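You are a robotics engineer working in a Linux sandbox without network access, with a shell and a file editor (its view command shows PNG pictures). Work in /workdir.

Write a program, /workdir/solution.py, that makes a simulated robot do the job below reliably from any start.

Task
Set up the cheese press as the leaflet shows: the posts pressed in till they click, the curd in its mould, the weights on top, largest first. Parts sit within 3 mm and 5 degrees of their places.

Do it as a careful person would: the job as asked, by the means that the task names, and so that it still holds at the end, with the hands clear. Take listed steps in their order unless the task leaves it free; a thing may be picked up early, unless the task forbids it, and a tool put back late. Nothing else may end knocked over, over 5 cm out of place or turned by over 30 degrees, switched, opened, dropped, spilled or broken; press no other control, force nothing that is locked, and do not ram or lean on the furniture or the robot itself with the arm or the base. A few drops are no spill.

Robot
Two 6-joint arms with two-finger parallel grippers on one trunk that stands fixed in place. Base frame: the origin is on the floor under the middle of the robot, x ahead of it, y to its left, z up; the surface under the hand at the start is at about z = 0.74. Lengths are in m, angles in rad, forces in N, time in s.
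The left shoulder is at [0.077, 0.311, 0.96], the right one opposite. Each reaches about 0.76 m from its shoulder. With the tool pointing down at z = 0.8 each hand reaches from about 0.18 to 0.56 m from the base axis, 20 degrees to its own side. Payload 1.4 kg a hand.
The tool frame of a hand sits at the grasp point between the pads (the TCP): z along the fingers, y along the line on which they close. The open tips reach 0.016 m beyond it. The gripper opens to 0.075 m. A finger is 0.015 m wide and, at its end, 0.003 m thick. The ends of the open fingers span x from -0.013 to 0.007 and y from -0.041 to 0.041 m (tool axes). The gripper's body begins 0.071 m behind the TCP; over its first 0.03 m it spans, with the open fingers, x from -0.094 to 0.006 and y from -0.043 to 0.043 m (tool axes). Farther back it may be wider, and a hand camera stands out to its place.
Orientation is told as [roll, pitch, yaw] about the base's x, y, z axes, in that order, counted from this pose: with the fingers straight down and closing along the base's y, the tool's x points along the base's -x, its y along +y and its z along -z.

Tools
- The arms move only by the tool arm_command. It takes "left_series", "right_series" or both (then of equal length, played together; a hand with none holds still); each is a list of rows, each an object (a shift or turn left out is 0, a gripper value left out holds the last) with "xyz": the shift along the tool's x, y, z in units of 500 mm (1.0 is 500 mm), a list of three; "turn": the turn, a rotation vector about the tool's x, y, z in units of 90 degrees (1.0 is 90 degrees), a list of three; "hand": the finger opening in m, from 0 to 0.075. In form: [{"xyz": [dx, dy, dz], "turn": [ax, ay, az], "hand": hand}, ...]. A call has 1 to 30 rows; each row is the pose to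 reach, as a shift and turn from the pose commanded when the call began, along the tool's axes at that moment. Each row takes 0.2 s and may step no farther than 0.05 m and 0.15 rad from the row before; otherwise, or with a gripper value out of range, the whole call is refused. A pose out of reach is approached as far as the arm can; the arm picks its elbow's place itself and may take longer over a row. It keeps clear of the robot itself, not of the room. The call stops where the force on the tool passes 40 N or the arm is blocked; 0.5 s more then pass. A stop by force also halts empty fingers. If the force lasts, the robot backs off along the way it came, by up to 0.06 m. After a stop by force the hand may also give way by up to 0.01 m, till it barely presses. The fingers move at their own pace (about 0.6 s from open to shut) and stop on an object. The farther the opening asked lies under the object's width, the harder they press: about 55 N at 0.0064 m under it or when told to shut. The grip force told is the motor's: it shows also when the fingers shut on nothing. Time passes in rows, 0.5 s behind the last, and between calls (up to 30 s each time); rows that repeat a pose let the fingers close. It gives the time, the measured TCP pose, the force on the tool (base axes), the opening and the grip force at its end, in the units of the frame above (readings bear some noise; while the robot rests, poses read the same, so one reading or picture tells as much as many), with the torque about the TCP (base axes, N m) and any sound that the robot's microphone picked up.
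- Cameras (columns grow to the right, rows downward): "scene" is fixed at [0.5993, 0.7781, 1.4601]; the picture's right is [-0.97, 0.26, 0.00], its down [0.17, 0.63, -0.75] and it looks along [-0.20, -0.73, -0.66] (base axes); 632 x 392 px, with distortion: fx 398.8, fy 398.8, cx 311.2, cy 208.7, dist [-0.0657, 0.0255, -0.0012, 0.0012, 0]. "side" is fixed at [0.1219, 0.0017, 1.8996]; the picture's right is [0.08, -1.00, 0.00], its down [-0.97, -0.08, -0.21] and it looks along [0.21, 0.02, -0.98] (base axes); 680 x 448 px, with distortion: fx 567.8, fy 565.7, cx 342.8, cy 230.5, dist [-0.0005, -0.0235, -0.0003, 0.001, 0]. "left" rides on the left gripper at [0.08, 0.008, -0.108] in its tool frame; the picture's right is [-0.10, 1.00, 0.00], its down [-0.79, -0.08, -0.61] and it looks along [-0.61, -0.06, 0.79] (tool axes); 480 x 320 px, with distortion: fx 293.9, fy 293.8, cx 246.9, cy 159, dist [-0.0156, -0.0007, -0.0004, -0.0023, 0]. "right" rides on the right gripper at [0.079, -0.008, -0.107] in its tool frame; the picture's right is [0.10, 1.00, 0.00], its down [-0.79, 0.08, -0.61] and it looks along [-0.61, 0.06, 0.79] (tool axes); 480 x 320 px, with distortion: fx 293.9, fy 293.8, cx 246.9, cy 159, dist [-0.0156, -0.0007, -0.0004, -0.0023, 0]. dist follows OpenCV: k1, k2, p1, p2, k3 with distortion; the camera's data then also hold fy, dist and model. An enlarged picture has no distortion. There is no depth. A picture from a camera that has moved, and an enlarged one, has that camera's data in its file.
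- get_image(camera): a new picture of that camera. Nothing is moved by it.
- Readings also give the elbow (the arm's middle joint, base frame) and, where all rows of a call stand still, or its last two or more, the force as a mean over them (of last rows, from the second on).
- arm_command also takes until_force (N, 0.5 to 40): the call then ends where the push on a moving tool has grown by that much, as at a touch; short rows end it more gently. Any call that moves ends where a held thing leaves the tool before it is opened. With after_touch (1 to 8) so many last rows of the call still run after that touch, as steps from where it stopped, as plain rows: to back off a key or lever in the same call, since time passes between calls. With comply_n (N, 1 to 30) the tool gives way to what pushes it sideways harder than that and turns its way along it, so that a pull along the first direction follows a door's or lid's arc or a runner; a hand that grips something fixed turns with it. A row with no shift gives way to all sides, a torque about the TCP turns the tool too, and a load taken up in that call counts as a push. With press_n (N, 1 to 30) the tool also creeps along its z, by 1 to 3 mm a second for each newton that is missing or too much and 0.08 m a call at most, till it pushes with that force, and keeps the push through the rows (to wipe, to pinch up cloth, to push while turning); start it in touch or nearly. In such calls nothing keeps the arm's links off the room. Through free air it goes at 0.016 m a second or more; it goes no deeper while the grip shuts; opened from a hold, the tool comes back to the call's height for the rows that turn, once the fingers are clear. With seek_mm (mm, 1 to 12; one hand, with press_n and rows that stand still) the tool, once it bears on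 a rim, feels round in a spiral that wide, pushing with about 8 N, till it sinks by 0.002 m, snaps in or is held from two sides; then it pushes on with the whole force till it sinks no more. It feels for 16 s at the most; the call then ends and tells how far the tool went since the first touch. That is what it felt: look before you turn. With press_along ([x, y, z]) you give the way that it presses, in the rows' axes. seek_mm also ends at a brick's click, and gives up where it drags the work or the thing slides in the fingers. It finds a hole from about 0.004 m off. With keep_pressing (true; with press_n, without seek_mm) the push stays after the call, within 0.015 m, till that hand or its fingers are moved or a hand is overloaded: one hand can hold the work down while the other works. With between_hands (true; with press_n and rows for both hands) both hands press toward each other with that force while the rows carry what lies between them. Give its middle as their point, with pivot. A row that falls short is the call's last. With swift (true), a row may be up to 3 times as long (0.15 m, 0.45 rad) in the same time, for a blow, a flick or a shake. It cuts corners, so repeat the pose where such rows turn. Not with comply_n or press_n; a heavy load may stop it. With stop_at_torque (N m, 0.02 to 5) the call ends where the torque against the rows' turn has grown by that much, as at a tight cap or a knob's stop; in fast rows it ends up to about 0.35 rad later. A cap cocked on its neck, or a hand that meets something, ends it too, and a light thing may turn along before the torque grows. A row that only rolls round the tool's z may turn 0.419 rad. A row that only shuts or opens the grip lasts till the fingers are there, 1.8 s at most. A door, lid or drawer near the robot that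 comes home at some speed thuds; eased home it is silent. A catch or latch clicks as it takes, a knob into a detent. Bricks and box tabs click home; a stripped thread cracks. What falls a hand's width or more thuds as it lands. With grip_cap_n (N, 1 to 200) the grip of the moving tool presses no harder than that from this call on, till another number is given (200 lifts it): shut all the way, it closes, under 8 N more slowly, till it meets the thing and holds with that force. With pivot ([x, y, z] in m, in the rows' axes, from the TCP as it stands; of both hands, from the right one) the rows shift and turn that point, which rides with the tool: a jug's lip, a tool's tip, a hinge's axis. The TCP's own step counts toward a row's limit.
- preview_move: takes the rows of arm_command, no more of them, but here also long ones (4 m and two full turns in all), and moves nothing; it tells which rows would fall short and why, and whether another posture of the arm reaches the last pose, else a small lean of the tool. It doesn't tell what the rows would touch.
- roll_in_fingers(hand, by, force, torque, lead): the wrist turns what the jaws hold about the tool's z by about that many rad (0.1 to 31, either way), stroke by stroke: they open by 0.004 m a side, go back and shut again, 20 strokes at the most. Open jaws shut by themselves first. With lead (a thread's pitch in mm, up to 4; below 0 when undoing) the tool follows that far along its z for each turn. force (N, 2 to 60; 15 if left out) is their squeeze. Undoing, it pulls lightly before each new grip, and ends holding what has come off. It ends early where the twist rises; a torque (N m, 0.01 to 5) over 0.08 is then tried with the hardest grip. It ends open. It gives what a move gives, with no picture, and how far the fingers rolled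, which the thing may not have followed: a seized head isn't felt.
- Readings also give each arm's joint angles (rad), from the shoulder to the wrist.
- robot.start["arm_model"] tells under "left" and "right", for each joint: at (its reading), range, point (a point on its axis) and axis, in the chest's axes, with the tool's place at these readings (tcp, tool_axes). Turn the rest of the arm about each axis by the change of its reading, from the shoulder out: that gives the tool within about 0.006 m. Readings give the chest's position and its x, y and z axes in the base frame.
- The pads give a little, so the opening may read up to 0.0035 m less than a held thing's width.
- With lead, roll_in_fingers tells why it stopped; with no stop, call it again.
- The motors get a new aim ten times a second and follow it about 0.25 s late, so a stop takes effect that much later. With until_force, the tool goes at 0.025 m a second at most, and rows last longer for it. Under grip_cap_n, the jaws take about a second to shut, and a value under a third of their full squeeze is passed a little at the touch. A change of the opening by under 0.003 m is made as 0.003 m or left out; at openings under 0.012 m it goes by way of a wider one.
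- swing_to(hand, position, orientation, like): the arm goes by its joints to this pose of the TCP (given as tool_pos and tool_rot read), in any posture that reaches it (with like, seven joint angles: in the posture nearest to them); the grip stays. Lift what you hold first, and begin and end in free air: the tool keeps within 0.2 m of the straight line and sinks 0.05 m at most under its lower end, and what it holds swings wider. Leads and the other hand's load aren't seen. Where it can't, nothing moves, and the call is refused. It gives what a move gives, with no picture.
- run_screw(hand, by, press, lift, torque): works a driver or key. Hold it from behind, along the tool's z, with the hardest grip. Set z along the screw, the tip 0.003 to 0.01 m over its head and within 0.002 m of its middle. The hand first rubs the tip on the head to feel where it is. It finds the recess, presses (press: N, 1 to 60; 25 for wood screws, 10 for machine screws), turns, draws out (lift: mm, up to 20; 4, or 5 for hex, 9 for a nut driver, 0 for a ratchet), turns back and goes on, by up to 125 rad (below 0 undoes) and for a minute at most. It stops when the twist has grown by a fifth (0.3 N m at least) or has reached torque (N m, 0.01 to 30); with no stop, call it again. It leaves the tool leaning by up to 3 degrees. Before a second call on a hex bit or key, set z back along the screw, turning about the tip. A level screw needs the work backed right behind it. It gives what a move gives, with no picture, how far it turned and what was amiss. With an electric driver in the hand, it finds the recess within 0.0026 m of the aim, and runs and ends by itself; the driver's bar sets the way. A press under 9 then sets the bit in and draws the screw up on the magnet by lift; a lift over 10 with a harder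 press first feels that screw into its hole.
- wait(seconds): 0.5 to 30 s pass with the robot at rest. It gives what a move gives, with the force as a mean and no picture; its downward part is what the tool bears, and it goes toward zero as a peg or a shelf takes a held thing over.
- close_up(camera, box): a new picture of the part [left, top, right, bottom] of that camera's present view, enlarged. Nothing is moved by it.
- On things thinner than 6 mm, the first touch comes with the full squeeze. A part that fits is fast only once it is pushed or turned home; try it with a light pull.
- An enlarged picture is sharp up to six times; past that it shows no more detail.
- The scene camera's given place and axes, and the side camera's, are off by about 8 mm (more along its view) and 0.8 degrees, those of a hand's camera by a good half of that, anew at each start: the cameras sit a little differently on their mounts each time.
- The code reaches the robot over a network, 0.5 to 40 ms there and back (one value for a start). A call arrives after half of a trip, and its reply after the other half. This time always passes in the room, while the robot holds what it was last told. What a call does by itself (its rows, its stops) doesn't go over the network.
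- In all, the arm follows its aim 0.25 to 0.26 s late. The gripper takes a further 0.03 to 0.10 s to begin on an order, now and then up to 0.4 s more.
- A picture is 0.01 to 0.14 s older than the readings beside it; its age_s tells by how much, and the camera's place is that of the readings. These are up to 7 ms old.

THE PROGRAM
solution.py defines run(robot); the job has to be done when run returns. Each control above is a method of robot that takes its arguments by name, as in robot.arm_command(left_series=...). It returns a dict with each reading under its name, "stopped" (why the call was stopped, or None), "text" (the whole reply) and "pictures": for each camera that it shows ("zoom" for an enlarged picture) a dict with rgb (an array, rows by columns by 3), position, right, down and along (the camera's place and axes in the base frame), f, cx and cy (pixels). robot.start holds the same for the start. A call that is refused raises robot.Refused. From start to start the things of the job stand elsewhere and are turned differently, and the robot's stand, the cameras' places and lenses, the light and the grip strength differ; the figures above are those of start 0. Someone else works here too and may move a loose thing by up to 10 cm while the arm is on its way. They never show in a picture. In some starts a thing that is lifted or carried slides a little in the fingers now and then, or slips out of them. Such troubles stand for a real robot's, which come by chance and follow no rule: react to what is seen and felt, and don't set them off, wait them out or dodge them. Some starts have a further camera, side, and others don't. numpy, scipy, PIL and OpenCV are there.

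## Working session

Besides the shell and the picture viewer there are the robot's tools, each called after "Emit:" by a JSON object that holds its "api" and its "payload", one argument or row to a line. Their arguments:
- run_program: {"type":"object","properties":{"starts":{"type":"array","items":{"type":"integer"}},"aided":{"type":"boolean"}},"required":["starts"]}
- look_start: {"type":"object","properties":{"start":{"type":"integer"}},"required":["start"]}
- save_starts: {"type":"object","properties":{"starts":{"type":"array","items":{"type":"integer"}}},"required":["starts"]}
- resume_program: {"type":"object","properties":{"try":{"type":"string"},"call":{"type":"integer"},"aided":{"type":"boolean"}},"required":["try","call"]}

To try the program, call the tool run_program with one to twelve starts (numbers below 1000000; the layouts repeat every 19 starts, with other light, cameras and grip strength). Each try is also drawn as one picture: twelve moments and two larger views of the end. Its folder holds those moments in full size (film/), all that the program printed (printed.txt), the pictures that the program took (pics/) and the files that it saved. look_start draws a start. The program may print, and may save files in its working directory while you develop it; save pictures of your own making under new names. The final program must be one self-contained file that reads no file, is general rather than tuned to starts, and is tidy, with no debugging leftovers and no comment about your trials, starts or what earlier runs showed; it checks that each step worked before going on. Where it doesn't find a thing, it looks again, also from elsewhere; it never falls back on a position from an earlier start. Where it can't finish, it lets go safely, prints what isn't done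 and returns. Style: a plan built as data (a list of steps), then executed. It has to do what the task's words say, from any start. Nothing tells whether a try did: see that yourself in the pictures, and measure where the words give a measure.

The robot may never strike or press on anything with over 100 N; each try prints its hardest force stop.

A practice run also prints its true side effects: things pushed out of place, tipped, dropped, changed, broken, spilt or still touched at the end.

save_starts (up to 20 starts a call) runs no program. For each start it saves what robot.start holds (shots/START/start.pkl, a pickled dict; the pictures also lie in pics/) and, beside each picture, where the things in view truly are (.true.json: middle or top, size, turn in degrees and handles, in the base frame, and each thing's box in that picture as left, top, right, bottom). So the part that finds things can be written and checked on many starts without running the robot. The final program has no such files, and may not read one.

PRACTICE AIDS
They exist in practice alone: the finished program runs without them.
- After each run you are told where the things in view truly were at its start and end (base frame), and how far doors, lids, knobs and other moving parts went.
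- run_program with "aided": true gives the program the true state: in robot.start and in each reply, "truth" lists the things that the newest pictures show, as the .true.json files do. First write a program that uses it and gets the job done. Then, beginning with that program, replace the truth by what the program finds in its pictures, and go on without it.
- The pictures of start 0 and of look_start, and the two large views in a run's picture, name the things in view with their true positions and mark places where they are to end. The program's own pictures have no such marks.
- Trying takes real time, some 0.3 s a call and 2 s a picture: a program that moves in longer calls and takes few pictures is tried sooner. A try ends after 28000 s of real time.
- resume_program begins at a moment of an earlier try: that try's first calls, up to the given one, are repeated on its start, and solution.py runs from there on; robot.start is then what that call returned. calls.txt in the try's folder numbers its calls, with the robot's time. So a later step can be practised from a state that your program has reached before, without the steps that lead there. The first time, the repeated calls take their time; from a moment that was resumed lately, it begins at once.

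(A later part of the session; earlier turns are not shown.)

```bash
cd /workdir; cat src/e_vision.py src/h_calibrate.py
```

```text
# ---------------------------------------------------------------- fitting outlines to pictures

class View:
    """An undistorted picture with the pose of its camera, and the hand that carries the camera."""

    def __init__(self, picture):
        self.rgb = picture['rgb']
        self.focal, self.centre = picture['f'], np.array([picture['cx'], picture['cy']])
        axes = Rotation.from_matrix(np.c_[picture['right'], picture['down'], picture['along']]).as_matrix()
        self.pose = pose(picture['position'], axes)
        self.tones = cv2.GaussianBlur(np.sqrt(self.rgb.astype(np.float32) + 8) * 16, (0, 0), 0.8)
        self.joints = self.hand = self.mount = None

    @property
    def place(self):
        return self.pose[:3, 3]

    def project(self, points):
        local = apply(inv(self.pose), points)
        return local[..., :2] / np.maximum(local[..., 2:], 1e-3) * self.focal + self.centre

    def scale(self, point):
        """Pixels to a metre at a point."""
        return self.focal / max((point - self.place) @ self.pose[:3, 2], 0.03)

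    def on_level(self, pixels, height):
        rays = np.c_[(pixels - self.centre) / self.focal, np.ones(len(pixels))] @ self.pose[:3, :3].T
        return self.place + rays * (height - self.place[2]) / np.minimum(rays[:, 2:], -0.05)

    def sample(self, image, pixels):
        pixels = pixels.astype(np.float32)
        return cv2.remap(image, pixels[..., 0], pixels[..., 1], cv2.INTER_LINEAR, borderMode=cv2.BORDER_REPLICATE)

    def sees(self, points, others=()):
        pixels = self.project(points)
        seen = ((pixels > 4) & (pixels < np.array(self.rgb.shape[1::-1]) - 5)).all(1)
        blocks = [(thing, 0.7 * MM) for thing in others]
        if self.hand:
            blocks.append((Thing(self.hand, self.pose @ inv(self.mount)), 1.5 * MM))
        return seen & unhidden(points, self.place, blocks, seen)


def unhidden(points, eye, blocks, asked):
    """Which of the points asked for are behind none of the blocks: things, each grown by a margin."""
    free = asked.copy()
    way = points - eye
    for thing, margin in blocks:
        towards = thing.middle - eye
        nearest = way * np.clip(way @ towards / (way * way).sum(1), 0, 1)[:, None]
        close = np.flatnonzero(free & (norm(nearest - towards) < thing.shape.size + margin))
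        if len(close):
            back = inv(thing.pose)
            free[close] = ~thing.shape.hides(apply(back, points[close]), apply(back, eye), margin)
    return free


def outline(thing, view, others=()):
    """Points on a thing's visible edges (in its own frame), their pixels, and the edges' normals in the picture."""
    eye = apply(inv(thing.pose), view.place)
    points, tangents = thing.shape.edges(eye, 6 / view.scale(thing.middle))
    shown = view.sees(apply(thing.pose, points), [other for other in others if other is not thing])
    shown[shown] = ~thing.shape.hides(points[shown], eye, -0.1 * MM)
    points, tangents = points[shown], tangents[shown]
    pixels = view.project(apply(thing.pose, points))
    along = view.project(apply(thing.pose, points + 0.1 * MM * tangents)) - pixels
    return points, pixels, along[:, ::-1] * [-1, 1] / (norm(along)[:, None] + 1e-12)


def crossings(view, pixels, normals, reach):
    """Along each normal, the offsets and strengths of the picture's edges that run across it."""
    offsets = np.arange(-reach - 2, reach + 3)
    across = pixels[:, None] + offsets[:, None] * normals[:, None]
    left, middle, right = (view.sample(view.tones, across + side * normals[:, None, ::-1] * [1, -1])
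                           for side in (-1.5, 0, 1.5))
    mean = (left + middle + right) / 3
    slope = norm(mean[:, 2:] - mean[:, :-2]) / 2
    before, at, after = slope[:, :-2], slope[:, 1:-1], slope[:, 2:]
    strength = at - norm(left - right)[:, 2:-2] / 3
    peak = (at >= before) & (at > after) & (strength > 0.8)
    exact = offsets[2:-2] + peak * 0.5 * (before - after) / np.minimum(before - 2 * at + after, -1e-6)
    return exact, strength * peak


@dataclass
class Freedom:
    """Things and views that may move together, by about sigma along and round the axes of a frame."""
    members: list
    frame: np.ndarray
    sigma: np.ndarray


@dataclass
class Match:
    found: dict              # for each thing and view, the edge points that were found and that were looked for
    information: np.ndarray  # the inverse covariance of the freedoms

    def count(self, thing, views=None):
        counts = [count for (t, view), count in self.found.items() if t is thing and (not views or view in views)]
        return np.sum(counts + [(0, 0)], axis=0)

    def quality(self, thing, views=None):
        found, sought = self.count(thing, views)
        return found / (sought + 5)

    def worst(self, thing):
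        """The quality in the view that bears a thing out least."""
        return min([(found + 4) / (sought + 5) for (t, _), (found, sought) in self.found.items() if t is thing] or [0])


def fit(things, views, freedoms, others=(), reach=5 * MM):
    """Move the members of the freedoms till the things' outlines lie on the edges in the views."""
    others = set(things) | set(others)
    weights = np.concatenate([freedom.sigma for freedom in freedoms]) ** -2.0
    moved = np.zeros(len(weights))
    widths = [reach]
    while widths[-1] > 0.35 * MM:
        widths.append(widths[-1] / 1.6)
    for width in widths:
        traces = []
        for thing, view in itertools.product(things, views):
            points, pixels, normals = outline(thing, view, others)
            if len(points):
                blur = max(1.2, width * view.scale(thing.middle))
                traces.append((thing, view, points, pixels, normals, blur,
                               *crossings(view, pixels, normals, int(2 * blur + 2))))
        for _ in range(3):
            information, pull, found = np.diag(weights), -weights * moved, {}
            for thing, view, points, pixels, normals, blur, offsets, strengths in traces:
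                world = apply(thing.pose, points)
                local = apply(inv(view.pose), world)
                misses = offsets - ((view.project(world) - pixels) * normals).sum(1)[:, None]
                best = (strengths / (strengths + 6) * np.exp(-0.5 * (misses / blur) ** 2)).argmax(1)
                miss, strength = (values[np.arange(len(best)), best] for values in (misses, strengths))
                trust = strength / (strength + 4) * np.clip(1 - (miss / 2 / blur) ** 2, 0, 1) ** 2 / blur ** 2
                shift = np.c_[normals, -(normals * local[:, :2]).sum(1) / local[:, 2]] * view.focal / local[:, 2:]
                shift = shift @ view.pose[:3, :3].T
                slopes = np.zeros((len(points), len(freedoms), 6))
                for i, freedom in enumerate(freedoms):
                    sign = (thing in freedom.members) - (view in freedom.members)
                    if sign:
                        axes, origin = freedom.frame[:3, :3], freedom.frame[:3, 3]
                        slopes[:, i] = sign * np.c_[shift @ axes, np.cross(world - origin, shift) @ axes]
                slopes = slopes.reshape(len(points), -1)
                information += slopes.T @ (slopes * trust[:, None])
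                pull += slopes.T @ (trust * miss)
                found[thing, view] = ((np.abs(miss) < 1.1 * blur) & (strength > 1.2)).sum(), len(points)
            change = np.linalg.solve(information, pull)
            moved += change
            for freedom, step in zip(freedoms, change.reshape(-1, 6)):
                motion = freedom.frame @ pose(step[:3], turn(step[3:])) @ inv(freedom.frame)
                freedom.frame = motion @ freedom.frame
                for member in freedom.members:
                    member.pose = motion @ member.pose
    return Match(found, information)


def loose(thing, shift, angle):
    """The freedom of one thing about its middle, along the room's axes."""
    return Freedom([thing], pose(thing.middle), spread(shift, angle))


def slide(thing, view, others=(), reach=15 * MM):
    """The shift across a view, within reach, that lays a thing's outline best on the picture's edges."""
    points, pixels, normals = outline(thing, view, others)
    if len(points) < 10:
        return np.zeros(3)
    scale = view.scale(thing.middle)
    step = max(1.5, reach * scale / 14)
    steps = np.arange(-reach * scale // step, reach * scale // step + 1) * step
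    shifts = np.stack(np.meshgrid(steps, steps), -1).reshape(-1, 2)
    smooth = cv2.GaussianBlur(view.tones, (0, 0), 0.6 * step)
    gx, gy = (view.sample(cv2.Sobel(smooth, -1, *order, scale=step / 16), pixels[:, None] + shifts)
              for order in ((1, 0), (0, 1)))
    nx, ny = normals.T[..., None, None]
    strength = np.maximum(norm(gx * nx + gy * ny) - 2 * norm(gx * ny - gy * nx), 0)
    score = (strength / (strength + 3)).mean(0) * (1 - 0.1 * (norm(shifts) / (reach * scale)) ** 2)
    return view.pose[:3, :2] @ shifts[score.argmax()] / scale


def along_axis(thing, views, others, offsets):
    """Of some shifts along a thing's own axis, the one that lays its outline best on the pictures' edges."""
    others = [other for other in others if other is not thing]

    def support(offset):
        moved, total = Thing(thing.shape, thing.pose @ pose(Z * offset)), 0
        for view in views:
            points, pixels, normals = outline(moved, view, others)
            if len(points):
                strengths = crossings(view, pixels, normals, round(max(1.5, MM * view.scale(moved.middle))))[1].max(1)
                total += (strengths / (strengths + 3) - 0.35).sum()
        return total

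    return max(offsets, key=support)


def refit(thing, views, others, frame, sigma, swings):
    """Follow a thing that may have slid along its axis or swung about a frame's y axis; give the fit's quality."""
    others = [other for other in others if other is not thing]
    best = -1, None
    for angle in swings:
        trial = Thing(thing.shape, frame @ pose(axes=about(Y, angle)) @ inv(frame) @ thing.pose)
        match = fit([trial], views, [Freedom([trial], frame, sigma)], others, 4 * MM)
        slid = along_axis(trial, views, others, np.arange(-39, 7, 1.5) * MM)
        if abs(slid) > 2 * MM:
            moved = Thing(thing.shape, trial.pose @ pose(Z * slid))
            again = fit([moved], views, [Freedom([moved], frame, sigma)], others, 3 * MM)
            if again.count(moved) @ [1, -0.5] > match.count(trial) @ [1, -0.5]:
                trial, match = moved, again
        best = max(best, (match.quality(trial) - 0.06 * bool(angle), trial.pose), key=by_score)
        if match.worst(trial) > 0.72:
            break
    quality, thing.pose = best
    return quality


# ---------------------------------------------------------------- calibration

# How far off an arm's joints, its camera's mount and its stand are likely to be.
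ARM_DOUBT = np.r_[np.array([0.3, 0.7, 0.8, 2.5, 2.5, 2.5, 0.3]) * DEG, spread(3.5, 0.35),
                  spread((10, 5, 3), (0.6, 0.9, 0.4))]


@dataclass
class Sighting:
    """Where a camera was seen to be: in the base's frame, or in the tool's frame if there are no joint angles."""
    arm: Arm
    joints: np.ndarray
    camera: np.ndarray
    whitening: np.ndarray


def whitening(information, slop):
    return np.linalg.cholesky(inv(4 * inv(information) + np.diag(slop ** 2))).T


def sight_base(arm, view, expected):
    """Measure a camera's pose against the base, which is looked for as expected and then by its holes."""
    guesses = hole_patterns(view, BASE.height, TABLE + BASE.height)[:5]
    if expected is not None:
        guesses = [expected] + [T if T[:3, 0] @ expected[:3, 0] > 0 else T @ pose(axes=about(Z, np.pi)) for T in guesses]
    for guess, reach in itertools.product(guesses, (6 * MM, 14 * MM)):
        base = Thing(BASE, guess)
        base.pose = pose(slide(base, view, reach=2 * reach)) @ base.pose
        fit([base], [view], [loose(base, 15, 3)], [PLATFORM], reach)
        match = fit([base], [view], [Freedom([view], view.pose, spread(30, 5))], [PLATFORM], 1.5 * MM)
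        camera = inv(base.pose) @ view.pose
        arm.locate(view)
        if match.quality(base) > 0.72 and match.count(base)[0] > 70:
            return Sighting(arm, view.joints, camera, whitening(match.information, spread(0.6, 0.08)))
    return None


def sight_fingers(arm, views):
    """Measure a camera's pose against its own open fingers, in a blend of views that blurs all else."""
    view = copy.copy(views[0])
    view.tones, view.pose, view.hand = np.mean([view.tones for view in views], axis=0), arm.mount, None
    fingers = Thing(OPEN_FINGERS, np.eye(4))
    view.pose = pose(-slide(fingers, view, reach=8 * MM)) @ view.pose
    match = fit([fingers], [view], [Freedom([view], view.pose, spread(10, 0.5))], reach=2 * MM)
    if match.quality(fingers) < 0.6:
        return None
    return Sighting(arm, None, view.pose, whitening(match.information, spread(0.3, 0.05)))


def calibrate(arms, sightings):
    """Set the arms' joint errors and camera mounts so that they agree with the sightings; give the base's pose."""
    def adopt(values):
        for arm, own in zip(arms, values[3:].reshape(len(arms), -1)):
            arm.errors, arm.mount = own[:7], nudged(arm.told_mount, own[7:13])
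            arm.stand = nudged(pose(arm.axis), own[13:]) @ pose(-arm.axis)
        return pose([*values[:2], TABLE], about(Z, values[2]))

    def misses(values):
        base, cameras = adopt(values), []
        for arm in arms:
            joints = np.reshape([s.joints for s in sightings if s.arm is arm and s.joints is not None], (-1, 6))
            tools = iter(inv(base) @ arm.tool_at(joints) if len(joints) else ())
            cameras += [(s, arm.mount if s.joints is None else next(tools) @ arm.mount) for s in sightings if s.arm is arm]
        offs = np.array([inv(s.camera) @ camera for s, camera in cameras])
        offs = np.c_[offs[:, :3, 3], Rotation.from_matrix(offs[:, :3, :3]).as_rotvec()]
        seen = np.array([s.whitening @ off for (s, _), off in zip(cameras, offs)])
        return np.r_[(seen / (1 + (norm(seen)[:, None] / 6) ** 2) ** 0.25).ravel(), values[3:] / doubts[3:]]

    some = sightings[0]
    base = some.arm.tool_at(some.joints) @ some.arm.mount @ inv(some.camera)
    doubts = np.r_[0.01, 0.01, 0.03, np.tile(ARM_DOUBT, len(arms))]
    start = np.concatenate([[*base[:2, 3], np.arctan2(base[1, 0], base[0, 0])]]
                           + [np.r_[arm.errors, gap(arm.mount, arm.told_mount),
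                                    gap(arm.stand @ pose(arm.axis), pose(arm.axis))] for arm in arms])
    return adopt(least_squares(misses, start, x_scale=doubts, ftol=1e-4, max_nfev=30).x)
```

```bash
cd /workdir; cat src/g_find.py
```

```text
# ---------------------------------------------------------------- finding things

def peaks(image, apart, count, least):
    """The pixels (column, row) of an image's highest local maxima."""
    rows, columns = np.nonzero((image >= cv2.dilate(image, np.ones((apart, apart)))) & (image > least))
    return np.c_[columns, rows][np.argsort(-image[rows, columns])[:count]]


def holes_in_wood(view):
    """The pixels of small dark spots in light wood."""
    tones = cv2.GaussianBlur(view.tones, (0, 0), 1.2)
    width = int(view.focal / 26) * 2 + 1
    around = cv2.morphologyEx(tones, cv2.MORPH_CLOSE, cv2.getStructuringElement(cv2.MORPH_ELLIPSE, (width, width)))
    wooden = around[..., 0] > 1.05 * around[..., 2]
    depth = cv2.GaussianBlur(1 - tones[..., 1] / around[..., 1], (0, 0), width / 10)
    return peaks(depth * wooden, width, 25, 0.1).astype(float)


def hole_patterns(view, height, level):
    """Rough poses of a slab of this height whose top, at this level, would have three or four of its holes on spots."""
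    spots = view.on_level(holes_in_wood(view), level)[:, :2] @ [1, 1j]
    holes = np.array(HOLES) @ [1, 1j] * MM
    found = {}
    for first, second in itertools.permutations(spots, 2):
        stretch = (second - first) / (holes[1] - holes[0])
        if not 0.8 < abs(stretch) < 1.25:
            continue
        misses = np.abs(first + (holes - holes[0])[:, None] * stretch - spots)
        hit = misses.min(1) < 0.03
        if hit.sum() >= 3:
            chosen = misses.argmin(1)[hit]
            spin, middle = np.polyfit(holes[hit], spots[chosen], 1)
            T = pose([middle.real, middle.imag, level - height], about(Z, np.angle(spin)))
            found[frozenset(chosen)] = np.minimum(misses.min(1), 0.02).sum(), T
    return [T for _, T in sorted(found.values(), key=by_score)]


CELL = 2.5 * MM
GRID = np.stack(np.meshgrid(np.arange(0.14, 0.78, CELL), np.arange(-0.68, 0.72, CELL)), -1)


def on_grid(level):
    return np.dstack([GRID, np.full(GRID.shape[:2], level)])


def shifted(image, shift):
    """An image of the grid whose cells show what lies this far from them."""
    matrix = np.c_[np.eye(2), -np.asarray(shift) / CELL]
    return cv2.warpAffine(image, matrix, image.shape[1::-1])


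def in_sight(view, level, others):
    """Which cells of the grid a view sees at a level, judged on a coarser grid."""
    coarse = on_grid(level)[::4, ::4]
    seen = view.sees(coarse.reshape(-1, 3), others).reshape(coarse.shape[:2])
    return cv2.resize(seen.astype(np.float32), GRID.shape[1::-1], interpolation=cv2.INTER_NEAREST)


def likeness(tones, shape):
    """How much each of these tones is the colour of a shape, from 0 to 1."""
    colour, tolerance = np.array(COLOURS[shape], np.float32)
    red, green, blue = np.moveaxis(tones, -1, 0)
    features = np.stack([green, np.log(red / green), np.log(blue / green)], -1)
    return 1 / (1 + (((features - colour) / tolerance) ** 2).sum(-1) / 2) ** 2


def colour_match(thing, views, others):
    """The likeness of the pixels that a thing covers."""
    points = apply(thing.pose, thing.shape.skin * [0.6, 0.6, 0.7] + Z * 0.15 * thing.shape.height)
    if thing.shape is FOLLOWER:
        points = apply(thing.pose, circle(0.017, 0.005, 24)[0])
    others = [other for other in others if other is not thing]
    tones = [view.sample(view.tones, view.project(points)[None])[0][view.sees(points, others)] for view in views]
    tones = np.concatenate(tones)
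    return np.median(likeness(tones, thing.shape)) if len(tones) else 0


def round_spots(shape, views, others, level):
    """Places where the views show a band of a shape's colour at this level, ringed by edges at about its radius."""
    radius, total, weight = shape.radius, 0, 0.3
    cells = np.arange(-int(radius / CELL), int(radius / CELL) + 1) * CELL / radius
    band = np.abs(np.hypot(cells, cells[:, None]) - 0.65) < 0.2
    play = cv2.getStructuringElement(cv2.MORPH_ELLIPSE, (5, 5))
    for view in views:
        seen = in_sight(view, level, others)
        tones = view.sample(view.tones, view.project(on_grid(level)))
        gx, gy = (cv2.Sobel(tones, -1, *order, scale=1 / 8) for order in ((1, 0), (0, 1)))
        ring = 0
        for x, y, _ in circle(1, 0, 16)[0][:8].tolist():
            edge = np.maximum(norm(gx * x + gy * y) - norm(gx * y - gy * x), 0)
            edge = cv2.dilate(edge / (edge + 4), play) * seen
            ring = ring + (shifted(edge, (radius * x, radius * y)) + shifted(edge, (-radius * x, -radius * y))) / 16
        patch = cv2.filter2D(likeness(tones, shape) * seen, -1, band / band.sum())
        share = cv2.blur(seen, (int(2 * radius / CELL),) * 2) ** 2 / (1 + (norm(GRID - view.place[:2]) / 0.3) ** 4)
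        total, weight = total + share * patch * ring ** 4, weight + share
    score = cv2.GaussianBlur(total / weight, (0, 0), 1.2)
    return [GRID[row, column] for column, row in peaks(score, int(radius / CELL) * 2 + 1, 6, 0.0005)]


def best_views(views, thing, others, count=4):
    """The views that show most of a thing."""
    shown = [len(outline(thing, view, others)[0]) for view in views]
    return [views[i] for i in np.argsort(shown)[::-1][:count] if shown[i] >= 20]


def telling(shape):
    """The quality of a fit that shows a part to be there. The white follower and the bright posts have faint edges."""
    return 0.5 if shape in (FOLLOWER, POST) else 0.62


def fit_from(starts, shape, views, others, shift, angle, reach):
    """Fit a shape from each of some poses; give the best quality and its thing. Standing upright counts for more."""
    best = 0, None
    for start in starts:
        thing, copies = Thing(shape, start), [copy.copy(view) for view in views]
        play = [Freedom([view], view.pose, spread(1, 0.15)) for view in copies[1:]]
        match = fit([thing], copies, [loose(thing, shift, angle)] + play, others, reach)
        best = max(best, (match.quality(thing) - 0.04 * (lean(thing.pose) > 5 * DEG), thing), key=by_score)
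        if best[0] > 0.88:
            break
    return best


def leanings(T, shape, angle, count=6):
    """A pose set upright, and then leant by an angle to all sides, about the shape's middle."""
    middle = apply(T, shape.middle)
    return [pose(middle, turn(way * angle)) @ pose(-shape.middle) for way in [0 * Z, *circle(1, 0, count)[0]]]


def find_round(shapes, views, others):
    """Round parts of one colour that stand or lean somewhere on the table."""
    level, candidates = BOARD - 0.003, []
    for shape in shapes:
        for spot in round_spots(shape, views, others, level + (0.007 if shape is FOLLOWER else shape.height)):
            guess = Thing(shape, pose([*spot, level]))
            chosen = best_views(views, guess, others)
            if not chosen or overlaps(guess, others):
                continue
            starts = leanings(guess.pose, shape, 15 * DEG)
            quality, thing = fit_from(starts, shape, chosen, others, (6, 6, 4), 7, 7 * MM)
            if quality > telling(shape) and abs(thing.middle[2] - guess.middle[2]) < 0.014:
                candidates.append((quality * colour_match(thing, chosen, others) ** 0.25, thing))
                if candidates[-1][0] > 0.8 and len(shapes) == 1:
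                    break
    found = {}
    for score, thing in sorted(candidates, key=by_score, reverse=True):
        if score > 0.4 and thing.shape not in found and not overlaps(thing, found.values()):
            found[thing.shape] = thing
    return found


def overlaps(thing, others):
    return any(other.shape.distance(apply(inv(other.pose), thing.middle)) < 0.5 * min(thing.shape.radius, 0.02)
               for other in others if other is not PLATFORM)


def rod_support(views, others, level, way):
    """For each cell of the grid: how well the views show the two sides of a post whose middle is there."""
    middles, total, weight = on_grid(level), 0, 0.5
    for view in views:
        smooth = cv2.GaussianBlur(view.tones, (0, 0), 1.0)
        gx, gy = (cv2.Sobel(smooth, -1, *order, scale=1 / 8) for order in ((1, 0), (0, 1)))
        across = np.cross(middles - view.place, way)
        across *= POST.radius / norm(across)[..., None]
        along = view.project(middles + 0.01 * way) - view.project(middles)
        tx, ty = np.moveaxis(along / (norm(along)[..., None] + 1e-9), -1, 0)[..., None].astype(np.float32)
        for distance in np.linspace(-0.045, 0.045, 5):
            centres = middles + distance * way
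            seen = shifted(in_sight(view, centres[0, 0, 2], others), distance * way[:2])
            for side in (-1, 1):
                pixels = view.project(centres + side * across)
                x, y = view.sample(gx, pixels), view.sample(gy, pixels)
                edge = np.maximum(norm(x * ty - y * tx) - 3 * norm(x * tx + y * ty), 0)
                total, weight = total + seen * edge / (edge + 3) / 10, weight + seen / 10
    return cv2.GaussianBlur((total / weight).astype(np.float32), (0, 0), 0.8)


def find_rack(views, others):
    """The rack and its four posts."""
    support = rod_support(views, others, BOARD + 0.08, Z)
    holes = np.c_[RACK_HOLES, np.zeros(4)] * MM
    headings = np.arange(-14, 15) * DEG
    scores = np.array([sum(shifted(support, (about(Z, heading) @ hole)[:2]) for hole in holes) for heading in headings])
    for column, row in peaks(scores.max(0), 11, 4, 0.3):
        rack = Thing(RACK, pose([*GRID[row, column], BOARD], about(Z, headings[scores[:, row, column].argmax()])))
        posts = [Thing(POST, rack.pose @ pose(hole)) for hole in holes]
        chosen = [copy.copy(view) for view in best_views(views, posts[1], others, 5)]
        freedoms = [Freedom([rack] + posts, rack.pose, spread((5, 5, 3), (0.5, 0.5, 2)))]
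        freedoms += [Freedom([view], view.pose, spread(1, 0.15)) for view in chosen]
        match = fit(posts, chosen, freedoms, others + [rack], 3 * MM)
        if min(match.quality(post) for post in posts) > 0.5:
            return [rack] + posts
    return None


def find_post(holes, views, others):
    """A post that stands in one of some holes."""
    best = 0.65, None
    for hole in holes:
        guess = Thing(POST, hole)
        chosen = best_views(views, guess, others)
        if chosen and not overlaps(guess, others):
            best = max(best, fit_from([hole], POST, chosen, others, (3, 3, 0.5), 0.1, 3 * MM), key=by_score)
    return best[1]


def find_plate(views, others):
    slab = PLATE.members[0][0]
    best = 0.6, None
    for view in views:
        for T in hole_patterns(view, slab.height, BOARD + slab.height)[:3]:
            chosen = best_views(views, Thing(PLATE, T), others)
            if chosen and not any(norm(other.place[:2] - T[:2, 3]) < 0.08 for other in others if other.shape is BASE):
                best = max(best, fit_from([T], PLATE, chosen, others, 6, 7, 6 * MM), key=by_score)
        if best[0] > 0.85:
            break
    return best[1]
```

```bash
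cd /workdir; cat src/i_plan.py; cat devlog.py; cat build.py; cat t22.py; cat ed.py
```

```text
# ---------------------------------------------------------------- room to move

FLOOR = Thing(box((-200, 1200), (-1000, 1000), (700, BOARD / MM)), np.eye(4))
MAST = (-0.075, 0)
FAR = 0.06
LEVERS = np.array([1, 1, 1, 0.12, 0.12, 0.12])  # from a shift and a turn to the way that the hand sweeps


def clearance(centres, radii, obstacles):
    """For each set of balls: how near it comes to the obstacles, up to FAR."""
    gaps = np.full(centres.shape[:-1], FAR)
    radii = np.broadcast_to(radii, gaps.shape)
    for thing in obstacles:
        close = norm(centres - thing.middle) - radii < thing.shape.size + FAR
        if close.any():
            distances = thing.shape.distance(apply(inv(thing.pose), centres[close]))
            gaps[close] = np.minimum(gaps[close], distances - radii[close])
    return gaps.min(-1)


def limbs(arm, tools):
    """Coarse balls round the upper arm, the forearm, the wrist and the hand: their centres and radii."""
    chain = forward(arm.axis, arm.joints_for(tools))[1]
    shares = np.linspace(0, 1, 6)[:, None]
    links = [chain[..., [i], :] * (1 - shares) + chain[..., [i + 1], :] * shares for i in (0, 1)]
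    hand = np.array([(-44, 0, -166, 45), (-44, 0, -100, 65), (-25, 0, -35, 55), (80, 0, -114, 30)]) * MM
    return np.concatenate(links + [apply(tools, hand[:, :3])], -2), np.r_[[0.055] * 6, [0.045] * 6, hand[:, 3]]


def elbow_room(arm, tools, other=None, other_tool=None):
    """For each pose: how near the hand comes to its own upper arm, and the arm to the mast and the other arm."""
    centres, radii = limbs(arm, tools)
    parts = apply(tools, np.array([(86, 0, -114), (0, 0, 0), (-20, 0, -86)]) * MM)
    room = (norm(parts[..., None, :] - centres[..., None, :6, :]) - 0.075).min((-1, -2))
    room = np.minimum(room, (norm(centres[..., :2] - MAST) - radii - 0.05).min(-1))
    if other:
        theirs, their_radii = limbs(other, other.tool if other_tool is None else other_tool)
        between = norm(centres[..., None, :] - theirs) - radii[:, None] - their_radii
        room = np.minimum(room, between.min((-1, -2)) - 0.012)
    return room


def hand_room(tools, opening, obstacles, touched=()):
    """For each pose: the room round the hand. The fingertips may come close to the things that are touched."""
    balls = hand_balls(round(opening / MM))
    centres, closer = apply(tools, balls[:, :3]), np.interp(balls[:, 2], (-0.075, -0.03), (0, 9 * MM))
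    return np.minimum(clearance(centres, balls[:, 3], obstacles), clearance(centres, balls[:, 3] - closer, touched))


def load_room(arm, tools, obstacles):
    """For each pose: the room round an arm's hand as it is now, and round what it holds."""
    obstacles = [thing for thing in obstacles if thing is not arm.held]
    room = hand_room(tools, arm.opening, obstacles)
    if arm.held:
        room = np.minimum(room, clearance(apply(tools @ arm.grip, arm.held.shape.skin), 0, obstacles))
    return room


def above(arm, T, level):
    """A pose raised to a level, and drawn toward the shoulder as far as the arm needs."""
    inward = np.r_[arm.axis[:2] - T[:2, 3], 0] / norm(arm.axis[:2] - T[:2, 3])
    tools = pose(np.outer(np.arange(0, 0.15, 0.01), inward)) @ raised(T, max(level - T[2, 3], 0))
    return tools[(arm.leeway(tools) > 0.03).argmax()]


def path_to(arm, goal, obstacles, other, wanted=0.03):
    """The poses to go through so that the arm and what it holds come to a goal with room to spare, if any."""
    def room(tools):
        free = np.minimum(load_room(arm, tools, obstacles), elbow_room(arm, tools, other) + 0.01)
        return np.where(arm.leeway(tools) > -0.01, free, -1)

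    def shortfall(route):
        stops = [start] + route
        tools = np.vstack([arm.between(a, b, np.linspace(0, 1, 3 + int(norm(gap(a, b) * LEVERS) / 0.02)))
                           for a, b in zip(stops, stops[1:])])
        needed = np.min([own + 0.15 * norm(tools[:, :3, 3] - T[:3, 3]) for T, own in zip((start, goal), ends)], axis=0)
        return (np.minimum(needed - 2 * MM, wanted) - room(tools)).max()

    def routes():
        yield [goal]
        levels = np.arange(min(start[2, 3], goal[2, 3]) + 0.03, 1.12, 0.03)
        for level in levels:
            yield [above(arm, T, level) for T in (start, goal) if T[2, 3] < level] + [goal]
        for level, share, radius in itertools.product(levels[::2], (0.5, 0.25, 0.75), (0.3, 0.22, 0.38)):
            bearing = arm.bearing(start[:3, 3]) * (1 - share) + arm.bearing(goal[:3, 3]) * share
            via = arm.station(radius, arm.outward * bearing / DEG, 0, 15, level)
            yield [above(arm, start, level), via, above(arm, goal, level), goal]

    start = arm.tool
    ends = room(np.array([start, goal]))
    best = np.inf, None
    for route in routes():
        best = min(best, (shortfall(route), route), key=by_score)
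        if best[0] <= 0:
            break
    return best[1] if best[0] < 0.6 * wanted else None


def vantages(arm, target, distance, heading, tilt, obstacles, other, other_tool=None):
    """Free poses from which a camera has a target in view, those nearest to the one asked for first."""
    farther, turned, tilted = (grid.ravel() for grid in np.meshgrid(
        np.arange(-0.06, 0.15, 0.02), np.arange(-90, 91, 15) * DEG, np.arange(-30, 36, 5) * DEG))
    tools = arm.viewpoint(target, distance + farther, heading + turned, tilt + tilted)
    tools = tools[np.argsort(np.hypot(farther / 0.03, np.hypot(turned / (25 * DEG), tilted / (10 * DEG))))]
    tools = tools[arm.leeway(tools) > 0.06][:400]
    if len(tools):
        tools = tools[(hand_room(tools, OPEN, obstacles) > 0.035) & (elbow_room(arm, tools) > 0.025)
                      & (elbow_room(arm, tools, other, other_tool) > 0.025)]
    return tools


def in_view(arm, tools, points, blocks):
    """For each pose: the share of some points that the blocks do not hide from the hand's camera."""
    blocks, every = [(thing, 2 * MM) for thing in blocks], np.ones(len(points), bool)
    return np.array([unhidden(points, apply(tool, arm.mount[:3, 3]), blocks, every).mean() for tool in tools])


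# ---------------------------------------------------------------- grasps

@dataclass
class Hold:
    """How a part is taken, in millimetres: the point at a depth along the tool's z lies at one of the heights
    on the part and at one of the offsets from its axis."""
    width: float
    opening: float
    force: float
    depth: float
    heights: tuple
    offsets: tuple = (0,)
    uneven: bool = False  # its outline does not tell how it is tilted

    @property
    def release(self):
        return min(self.width + 12, 75)

    @property
    def play(self):
        """How far the part may be from where it is thought to be in the fingers."""
        return spread((2, 0.7, 2), 0.03 if self.uneven else (1.5, 2, 1.5))

    def tools(self, tilts):
        """The tool's poses in the part's frame."""
        choices = list(itertools.product(tilts, self.heights, self.offsets))
        axes = pointing(0.0, np.array([tilt for tilt, _, _ in choices]))
        anchors = np.array([(0, offset, height) for _, height, offset in choices])
        return pose((anchors - self.depth * axes[..., 2]) * MM, axes)


HOLDS = {DISH: Hold(2.5, 17, 30, 10, (17,), (-46.2, 46.2)), MOULD: Hold(59, 75, 14, 2, (44,)),
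         CURD: Hold(50, 68, 1.5, 9, (29,), uneven=True),
         FOLLOWER: Hold(16, 32, 25, 9, (20,)), PUSHER: Hold(40, 58, 25, 7, (24,)),
         POST: Hold(14, 32, 200, 0, (80, 95, 110)), PLATE: Hold(14, 36, 200, 0, (60, 75)),
         LARGE: Hold(58, 75, 200, 6, (18,)), MIDDLE: Hold(50, 70, 200, 6, (18,)), SMALL: Hold(42, 62, 200, 6, (18,))}
SPINS = pose(axes=about(Z, np.arange(48) * np.pi / 24))


def rate(arm, frame, tools, rises, opening, obstacles, touched):
    """How good it is, up to 1, to hold a part at a frame by each of the tool's poses under each spin,
    and to move up from there by each of the rises."""
    poses = np.array([raised(frame, rise) @ SPINS @ tools[:, None] for rise in rises])
    obstacles = [thing for thing in obstacles if thing not in touched]
    scores = np.minimum(arm.leeway(poses).min(0) / 0.2, 1)
    for level in poses:
        kept = scores > 0
        if kept.any():
            room = np.minimum(hand_room(level[kept], opening, obstacles, touched), elbow_room(arm, level[kept]))
            scores[kept] = np.minimum(scores[kept], room / 0.012)
    return scores - 0.04 * np.abs(arm.joints_for(poses[0])[..., 4:]).sum(-1)


@dataclass
class Site:
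    """Where a part is to be let go, from how high it comes down there, and what it is set on or in."""
    pose: np.ndarray
    rise: float
    hosts: list
    aligned: bool = False  # it fits only as the pose is turned, or half a turn from that

    def rate(self, arm, part, tools, obstacles):
        """The scores of the tool's poses under each spin."""
        others = [thing for thing in obstacles if thing is not part]
        touched = [thing for thing in self.hosts if thing is not part] + [Thing(part.shape, self.pose)]
        return rate(arm, self.pose, tools, (0, self.rise), HOLDS[part.shape].release * MM, others, touched)

    def outlook(self, arm, part, tools, obstacles):
        """The best score here that each of the tool's poses allows, for each spin at which the part is taken."""
        scores = self.rate(arm, part, tools, obstacles)
        if self.aligned:
            return np.maximum(scores, np.roll(scores, len(SPINS) // 2, axis=1))
        return scores.max(1, keepdims=True)


@dataclass
class Shove:
    """A push straight down on a part where it stands among its hosts."""
    force: float
    hosts: list

    def outlook(self, arm, part, tools, obstacles):
        """How freely the joints can be led for the push. The robot keeps even its commands clear of its body."""
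        joints = arm.joints_for(part.pose @ SPINS @ tools[:, None])
        led = joints + give(joints, self.force)
        room = hand_room(forward(arm.axis, led)[0], HOLDS[part.shape].width * MM, [PLATFORM])
        return np.minimum(0.5 + np.minimum(leeway(led) / 0.3, room / 0.03), 1) - 0.3 * norm(led - joints)


@dataclass
class Grasp:
    score: float
    arm: Arm
    tool: np.ndarray  # in the part's frame


def plan_grasp(arm, part, site, obstacles):
    """The best way for an arm to take a part and to set it on a site, or to shove it."""
    hold = HOLDS[part.shape]
    tools = hold.tools(np.arange(-50, 71, 5) * DEG)
    taking = rate(arm, part.pose, tools, (0, 0.025, 0.055), hold.opening * MM, obstacles, {FLOOR, part, *site.hosts})
    setting = site.outlook(arm, part, tools, obstacles)
    awkward = 0.15 * np.abs(np.arcsin(tools[:, 0, 2]) - 12 * DEG) + 3 * np.maximum(tools[:, 2, 3] - 0.08, 0)
    scores = np.minimum(taking, setting) + 0.1 * (taking + setting - 2) - awkward[:, None]
    choice, spin = np.unravel_index(scores.argmax(), scores.shape)
    return Grasp(scores.max(), arm, SPINS[spin] @ tools[choice])


def plan_spin(arm, site, obstacles):
    """The best spin, on a site, of the part that an arm holds. Being in reach counts most."""
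    tool = inv(arm.grip)
    scores = site.rate(arm, arm.held, tool[None], obstacles)[0] + 10 * (arm.leeway(site.pose @ SPINS @ tool) > 0.03)
    choices = (0, len(SPINS) // 2) if site.aligned else range(len(SPINS))
    return SPINS[max(choices, key=scores.__getitem__)]


import pickle as _pickle, time as _time, traceback as _tb
_L = open('notes.txt', 'w')
def _say(*a): print(*a, file=_L, flush=True)
np.set_printoptions(precision=1, suppress=True, linewidth=200)
class Logged:
    def __init__(s, robot):
        s._r = robot; s.start = robot.start; s.Refused = robot.Refused; s.calls = []
    def __getattr__(s, name):
        f = getattr(s._r, name)
        def call(**kw):
            try: r = f(**kw)
            except s.Refused as e:
                s.calls.append((name, kw, {'refused': str(e)})); raise
            d = dict(r)
            if d.get('pictures'): d['pictures'] = {k: {a: b for a, b in p.items() if a != 'rgb'} for k, p in d['pictures'].items()}
            s.calls.append((name, kw, d))
            odd = {k: v for k, v in d.items() if name != 'close_up' and v and not k.startswith(('left_', 'right_', 'chest', 'text', 'pictures', 'truth')) and k != 't' and 'joints allow' not in k and 'so far' not in k}
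            if odd: _say('   #%d' % len(s.calls), {k: str(v)[:110] for k, v in odd.items() if not k.startswith('stopped in')})
            return r
        return call
_K = np.array([1e3] * 3 + [57.3] * 3)
def _note(self, kind, *a):
    n = '#%d' % len(self.arms[0].robot.calls)
    if kind == 'spot': _say(n, 'spot q %.2f' % a[0], (a[2].middle - a[1].middle) * 1e3, 'lean %.1f z %.1f' % (lean(a[2].pose) / DEG, a[2].place[2] * 1e3))
    elif kind == 'closed': _say(n, 'closed %.1f mm %.1f N' % (a[0].opening * 1e3, a[0].reply[a[0].side + '_finger_force']))
    elif kind == 'grasp': _say(n, 'grasp', a[0].arm.side, 'score %.2f tilt %.0f h %.0f' % (a[0].score, np.degrees(np.arcsin(a[0].tool[2, 0])) * -1, a[0].tool[2, 3] * 1e3))
    elif kind == 'grip':
        g = gap(a[2], a[0].grip) * _K
        if norm(g) > 4 or a[1] < 0.7: _say(n, 'grip q %.2f' % a[1], g, 'open %.1f' % (a[0].opening * 1e3))
    elif kind == 'measure':
        arm, step, m, things, views, hand = a; part = things[0]
        _say(n, 'meas' if arm.held else 'insp', ' '.join('%d/%d' % tuple(m.count(t, [v])) for t in things for v in views), 'hand', (gap(hand.pose, arm.tool) * _K)[:3],
             'off', (part.place - self.seat(step)[:3, 3]) * 1e3, 'lean %.1f' % (lean(part.pose) / DEG))
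    elif kind == 'settled': _say(n, 'settled', a[0][:3] * 1e3)
    elif kind == 'down': _say(n, kind, (apply(a[0].tool, a[0].grip[:3, 3]) - self.seat(a[1])[:3, 3]) * 1e3, 'F', np.array(a[0].reply[a[0].side + '_force']))
    elif kind == 'step': _say(n, '=====', type(a[0]).__name__, a[0].part)
    elif kind == 'learnt':
        _say(' '.join('%s %s/%.0f' % (k, (t.middle * 1e3).round().astype(int), lean(t.pose) / DEG) for k, t in self.things.items()))
    else: _say(n, kind, *[x for x in a if isinstance(x, (str, float, int, np.ndarray))])
Workplace.note = _note
_run = run
def run(robot):
    r = Logged(robot); t = _time.time(); c = _time.process_time()
    try: _run(r)
    except Exception: print('CRASH', _tb.format_exc()[-200:]); _say(_tb.format_exc())
    finally:
        print('calls', len(r.calls), 'real', round(_time.time() - t), 'cpu', round(_time.process_time() - c))
        _pickle.dump({'start': r.start, 'calls': r.calls}, open('log.pkl', 'wb'))
import glob,sys
parts=sorted(glob.glob('/workdir/src/[a-y]_*.py'))
text=''.join(open(p).read() for p in parts)
open('/workdir/core.py','w').write(text.rstrip()+'\n')
for extra in sys.argv[1:]: text+='\n\n'+open(extra).read()
open('/workdir/solution.py','w').write(text.rstrip()+'\n')
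"""t22.py RUN name from to : readings and truth of a thing over calls"""
import pickle,sys,numpy as np
np.set_printoptions(precision=1,suppress=True,linewidth=200)
d=pickle.load(open('runs/%s/log.pkl'%sys.argv[1],'rb'));name=sys.argv[2]
for i in range(int(sys.argv[3]),int(sys.argv[4])+1):
    n,kw,r=d['calls'][i-1];s='left' if 'left_series' in kw else 'right' if 'right_series' in kw else None
    tr=[(np.round(np.array(t['centre'])*1e3).astype(int).tolist(),t['tilt']) for t in r.get('truth') or [] if name in t['name']]
    if s: print(i,s[0],len(kw[s+'_series']),np.array(r[s+'_tool_pos'])*1e3,np.degrees(r[s+'_tool_rot']),'w %.1f f %.1f'%(r[s+'_gripper_width']*1e3,r[s+'_finger_force']),'F',np.array(r[s+'_force']),tr if len(tr)<2 else '',r.get('heard') or '',(r['stopped'] or '')[:60])
    else: print(i,'pic',kw.get('camera'),tr if len(tr)<2 else '')
def sub(p,*pairs):
    s=open(p).read()
    for a,b in zip(pairs[::2],pairs[1::2]):
        assert s.count(a)==1,(p,a,s.count(a));s=s.replace(a,b)
    open(p,'w').write(s)
```

```bash
cd /workdir; grep -n "===== Put the large" runs/025_start120/notes.txt; awk '/===== Put the large/{f=1} f' runs/025_start120/notes.txt | cut -c1-170 | head -90
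```

```text
279:#905 ===== Put the large weight
#905 ===== Put the large weight
#908 spot q 0.89 [-0.1  0.1  0.7] lean 2.4 z 748.0
#908 grasp right score 0.92 tilt 40 h 23
#911 spot q 0.91 [ 0.3 -0.4  1.2] lean 0.2 z 749.1
#919 spot q 0.94 [ 0.5  1.4 -1. ] lean 0.1 z 748.1
#920 closed 56.5 mm 56.9 N
#928 grip q 0.85 [ 3.9  0.1  5.2 -0.4 -0.5  0.3] open 55.8
#928 meas 109/118 43/54 0/0 0/0 64/66 140/161 hand [-0.8  0.3 -1.6] off [ 0.6  7.  91.1] lean 1.8
#935 settled [ 0.  -0.2  3.4]
#937 meas 111/121 43/57 0/0 0/0 64/68 141/154 hand [-1.   1.1  1.1] off [-1.   2.9 87.1] lean 0.7
#941 settled [0.4 0.5 0.4]
#943 meas 113/121 47/54 0/0 0/0 63/68 142/154 hand [-0.3  0.4 -0.3] off [-0.7  1.4 88.8] lean 0.7
#951 caught [ 0.2  1.2 39.7] [ 2.   1.1 -4. ]
#954 settled [-0.3 -0.4  1. ]
#956 meas 111/120 47/54 0/0 0/0 66/67 139/154 hand [ 0.  -0.4 -0.7] off [ 0.5  1.2 87.8] lean 0.5
#964 caught [ 0.2  1.6 35. ] [ 3.5  2.4 -2.6]
#967 settled [-0.4 -0.4 -0.4]
#969 meas 112/119 46/54 0/0 0/0 65/68 142/154 hand [ 0.4 -0.4  0.4] off [ 0.8  1.5 90.3] lean 0.4
#978 caught [ 1.5  0.1 28.7] [ 7.9  5.2 -2.7]
#982 settled [ 0.4 -0.2  1.3]
#984 meas 113/119 46/54 0/0 0/0 65/68 141/150 hand [ 0.2 -0.3  0.2] off [-0.   1.4 88.5] lean 0.2
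#990 caught [-0.2  0.4 46.4] [ 3.2  1.6 -3.4]
#992 settled [0.  0.4 0.2]
#994 meas 110/120 44/54 0/0 0/0 63/67 142/151 hand [0.1 0.4 0.4] off [ 0.1  1.5 89.7] lean 0.2
#1002 caught [ 0.9  1.  34.4] [ 8.7  5.3 -2.6]
#1004 settled [-0.1 -0.2 -0.6]
#1006 meas 114/119 49/54 0/0 0/0 66/68 138/149 hand [-0.2 -0.3 -0.9] off [-0.   1.3 89.1] lean 0.4
#1011 caught [ 0.2  1.9 54.1] [ 1.4  1.5 -3.9]
#1011 trouble it is caught on the way down
#1018 base 0.8928571428571429 [-0.4  0.8  0.  -0.  -0.  10. ]
#1023 meas 118/121 42/48 0/0 0/0 66/72 151/161 hand [ 0.4 -0.7  0.9] off [ -1.6   0.9 109.8] lean 0.6
#1026 settled [-0.2  0.6  0.5]
#1028 meas 117/119 62/67 0/0 0/0 65/69 146/149 hand [-0.7  1.3 -1.4] off [-0.5  1.8 87.6] lean 0.7
#1036 caught [ 1.   1.7 39.4] [ 4.5  2.9 -3.2]
#1038 settled [0.6 0.1 0.1]
#1040 meas 115/119 62/66 0/0 0/0 67/73 147/151 hand [-0.2 -0.3  0.1] off [-0.6  0.8 89.4] lean 0.0
#1051 caught [ 1.1  0.7 17.3] [-0.2  0.2 -3.2]
#1058 settled [-0.2  1.  -1.5]
#1060 meas 116/119 61/66 0/0 0/0 66/72 147/152 hand [-0.2  0.8  1. ] off [ 0.2  1.  92. ] lean 0.1
#1071 caught [ 0.6  1.3 19.6] [ 1.7  0.3 -3.7]
#1076 settled [-0.7 -0.1 -0.1]
#1078 meas 116/119 61/68 0/0 0/0 70/73 145/149 hand [ 0.1 -0.1 -0.4] off [ 0.9  1.2 89.2] lean 0.2
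#1086 caught [ 0.8  1.3 33.8] [ 8.7  5.8 -1.9]
#1087 settled [-0.   0.4  1.5]
#1089 meas 117/119 65/67 0/0 0/0 68/70 142/146 hand [ 0.1 -0.1  0.2] off [ 0.4  0.7 88.2] lean 0.2
#1093 caught [ 0.3  1.  61.7] [ 1.9  1.  -3.9]
#1099 settled [ 0.  -0.1 -0. ]
#1101 meas 117/119 64/67 0/0 0/0 68/73 146/149 hand [ 0.3 -0.5 -0. ] off [ 0.5  0.7 89.5] lean 0.1
#1112 caught [-0.1  1.1 19.1] [-0.4 -1.  -4.5]
#1112 trouble it is caught on the way down
#1119 base 0.9047619047619048 [-1.5 -0.7  0.  -0.   0.   8.7]
#1124 meas 120/126 65/75 0/0 0/0 61/65 144/157 hand [-0.2 -0.6  0.3] off [ -1.8   0.4 105.4] lean 2.0
#1131 settled [-1.1 -0.  -7.8]
#1133 grip q 0.65 [ 0.1 -0.1 -0.   0.3  0.  -0.2] open 55.8
#1133 meas 118/123 23/80 0/0 0/0 34/67 133/165 hand [-0.4  0.2  0.1] off [ 1.2  1.1 97.4] lean 1.3
#1133 trouble the right arm does not reach
#1140 base 0.8795180722891566 [-1.2 -0.5  0.  -0.   0.   8.7]
#1145 grip q 0.75 [ -5.    0.2   7.1  -0.6 -19.4   0.4] open 55.8
#1145 meas 148/164 71/84 0/0 0/0 69/75 151/157 hand [-0.8 -4.8 -1.7] off [-14.9 -13.4  81.7] lean 15.1
#1145 trouble the right arm does not reach
#1152 base 0.8902439024390244 [-1.5 -1.3  0.  -0.  -0.   6.9]
#1153 trouble the right arm finds no free way
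#1157 base 0.8888888888888888 [-0.6 -0.2  0.  -0.  -0.   5.6]
#1158 trouble the right arm finds no free way
#1162 base 0.8780487804878049 [-1.8 -0.7  0.  -0.  -0.   6.1]
#1163 trouble the right arm finds no free way
```

```bash
cd /workdir; awk '/===== Put the plate/{f=1} f' runs/025_start123/notes.txt | cut -c1-170 | head -50; echo; awk '/===== Put the large/{f=1} f' runs/025_start115/notes.txt | cut -c1-170 | head -40
```

```text
#533 ===== Put the plate
#536 spot q 0.96 [ 1.7 -1.7  1. ] lean 0.1 z 751.8
#536 grasp right score 0.94 tilt 15 h 60
#539 spot q 0.96 [ 0.7  0.2 -0.3] lean 0.2 z 751.5
#546 spot q 0.97 [ 0.5 -0.5  0.4] lean 0.3 z 751.9
#547 closed 13.2 mm 59.8 N
#554 meas 173/182 151/156 0/0 30/31 hand [ 1.1 -0.5 -0.3] off [-2.6 -2.  63.6] lean 0.9
#557 settled [ 0.4 -0.4 -0.7]
#559 meas 165/179 175/180 0/0 32/33 hand [ 0.2  0.2 -0.3] off [-0.2  0.7 43.9] lean 0.3
#567 down [-0.1  0.   0.9] F [ 0.4  2.5 -0.6]
#569 trouble the press is not where it was
#575 base 0.9156626506024096 [ 0.4 -0.  -0.  -0.   0.   2.4]
#580 meas 167/178 155/166 0/0 27/27 hand [0.  0.5 0.1] off [-0.8  0.1 62.5] lean 0.6
#582 settled [ 0.5 -0.2  0.1]
#584 meas 170/180 189/195 0/0 27/28 hand [-0.6  0.5 -0.5] off [-1.1  0.6 42.8] lean 0.3
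#585 settled [ 0.3 -0.   0.6]
#587 meas 170/180 187/195 0/0 28/28 hand [-0.6  0.2 -0. ] off [-0.9  0.2 42.8] lean 0.3
#595 down [-0.1 -0.6  0.7] F [ 1.2  4.2 -1.2]
#597 trouble the press is not where it was
#603 base 0.8902439024390244 [ 0.5  0.  -0.  -0.   0.   0.5]
#608 meas 166/179 157/162 0/0 29/29 hand [ 1.4 -0.3  0.5] off [ 1.8 -2.1 63. ] lean 0.1
#612 settled [ 0.2 -0.6 -0.6]
#614 meas 169/179 179/183 0/0 28/31 hand [0.2 0.  0.6] off [ 0.1  0.6 44.7] lean 0.0
#624 down [-0.  -0.6  0.9] F [0.9 1.9 0.7]
#626 trouble the press is not where it was
#632 base 0.9047619047619048 [ 0.6 -0.1 -0.  -0.   0.   2.2]
#637 meas 163/179 179/187 0/0 29/31 hand [ 0.   0.1 -0.8] off [-0.1 -0.9 57.2] lean 0.5
#643 settled [-0.1 -0.3 -0.1]
#645 meas 167/179 194/198 0/0 32/33 hand [-0.3  0.1  0.4] off [-0.2  0.4 44. ] lean 0.2
#653 down [-0.  -0.4  0.9] F [ 2.5  5.  -0.3]
#655 trouble the press is not where it was
#661 base 0.8941176470588236 [ 0.2 -0.9 -0.  -0.   0.  -0.2]
#666 meas 167/179 168/183 0/0 27/27 hand [ 0.4 -0.1 -1. ] off [-1.1 -0.7 61.8] lean 0.4
#671 settled [-0.5 -0.2  0.2]
#673 meas 170/179 190/201 0/0 27/28 hand [-0.4  0.1  0.8] off [ 0.2  0.2 44.2] lean 0.2
#682 down [-0.3 -0.5  1.2] F [ 1.2  2.  -0.5]
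#684 trouble the press is not where it was
#689 base 0.9058823529411765 [ 0.2  0.1 -0.  -0.   0.   2.5]
#694 meas 166/180 171/180 0/0 29/29 hand [ 1.2 -0.1 -0.4] off [-0.1  0.6 60.2] lean 0.3
#695 settled [ 0.  -0.4  0.1]
#697 meas 164/179 189/197 0/0 31/33 hand [-0.5  0.  -0.3] off [-0.5  0.3 42.9] lean 0.4
#705 down [ 0.1 -0.5  0.8] F [ 0.6  0.6 -2.4]
#707 trouble the press is not where it was
#712 base 0.9069767441860465 [ 0.8 -0.2  0.  -0.   0.   2.7]
#717 meas 166/179 177/188 0/0 30/32 hand [-1.   0.1 -0.6] off [-1.1  1.3 60.9] lean 0.2
#723 settled [ 0.   0.4 -0.2]
#725 meas 169/179 194/201 0/0 31/33 hand [-0.3  0.6  0.8] off [-0.3  0.3 44.5] lean 0.3
#733 down [ 1.1 -0.4  0.6] F [0.9 2.4 0.1]
#735 trouble the press is not where it was

#583 ===== Put the large weight
#586 spot q 0.85 [-4.3 -0.   3.3] lean 3.4 z 751.1
#586 grasp right score 0.84 tilt -15 h 24
#589 spot q 0.81 [-0.3 -1.6  0.1] lean 4.5 z 751.2
#593 spot q 0.89 [ 1.3  0.2 -0.7] lean 3.9 z 750.5
#595 closed 57.1 mm 58.2 N
#598 grip q 0.77 [ 0.1  0.5 -1.1 -0.1 -7.5  0.1] open 56.5
#603 grip q 0.80 [-2.8  0.   0.6 -0.1 -6.2 -0. ] open 56.5
#603 meas 125/158 38/46 0/0 0/0 79/82 107/117 hand [ 0.6 -1.  -2.4] off [-11.8 -12.5  94.3] lean 10.8
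#608 trouble the right hand is held back
#615 base 0.8939393939393939 [-1.  -1.  -0.   0.  -0.  -3.7]
#620 meas 115/151 77/97 0/0 0/0 107/107 142/149 hand [-0.  -2.4 -0.5] off [  6.2 -11.9  87.8] lean 4.0
#623 trouble the right hand is held back
#629 base 0.9076923076923077 [-1.7 -0.7 -0.   0.  -0.  -2.2]
#634 meas 120/154 77/96 0/0 0/0 95/98 154/160 hand [ 0.  -0.8 -1. ] off [ 8.  -8.2 86.4] lean 3.9
#637 trouble the right hand is held back
#643 base 0.8769230769230769 [-1.  -1.3 -0.   0.  -0.  -5.7]
#648 meas 115/151 80/98 0/0 3/3 110/113 130/144 hand [-0.6  0.7  0.6] off [ 4.9 -8.1 87.4] lean 3.7
#652 trouble the right hand is held back
#658 base 0.8955223880597015 [-1.3 -0.6 -0.   0.  -0.  -3.2]
#663 grip q 0.60 [-1.1 -0.6 -0.9  1.4 -4.   0.8] open 56.3
#663 meas 137/157 27/87 0/0 0/0 96/102 54/151 hand [ 0.9 -0.4  0.6] off [ 7.  -9.6 93.1] lean 7.7
#666 trouble the right hand is held back
#671 base 0.8805970149253731 [-1.7 -0.8 -0.   0.  -0.  -4.1]
#676 grip q 0.81 [ 0.4  0.9  0.9 -2.1  3.2 -1.1] open 56.3
#676 meas 117/149 75/91 0/0 0/0 103/106 151/158 hand [ 0.1 -0.7 -1.3] off [ 5.  -7.7 85.2] lean 0.5
#679 trouble the right hand is held back
#684 base 0.8805970149253731 [-1.7 -1.3 -0.   0.  -0.  -3.8]
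#689 meas 118/152 78/97 0/0 2/2 110/112 135/145 hand [-0.6 -0.2  0.5] off [ 3.8 -8.9 87. ] lean 3.5
#692 trouble the right hand is held back
```

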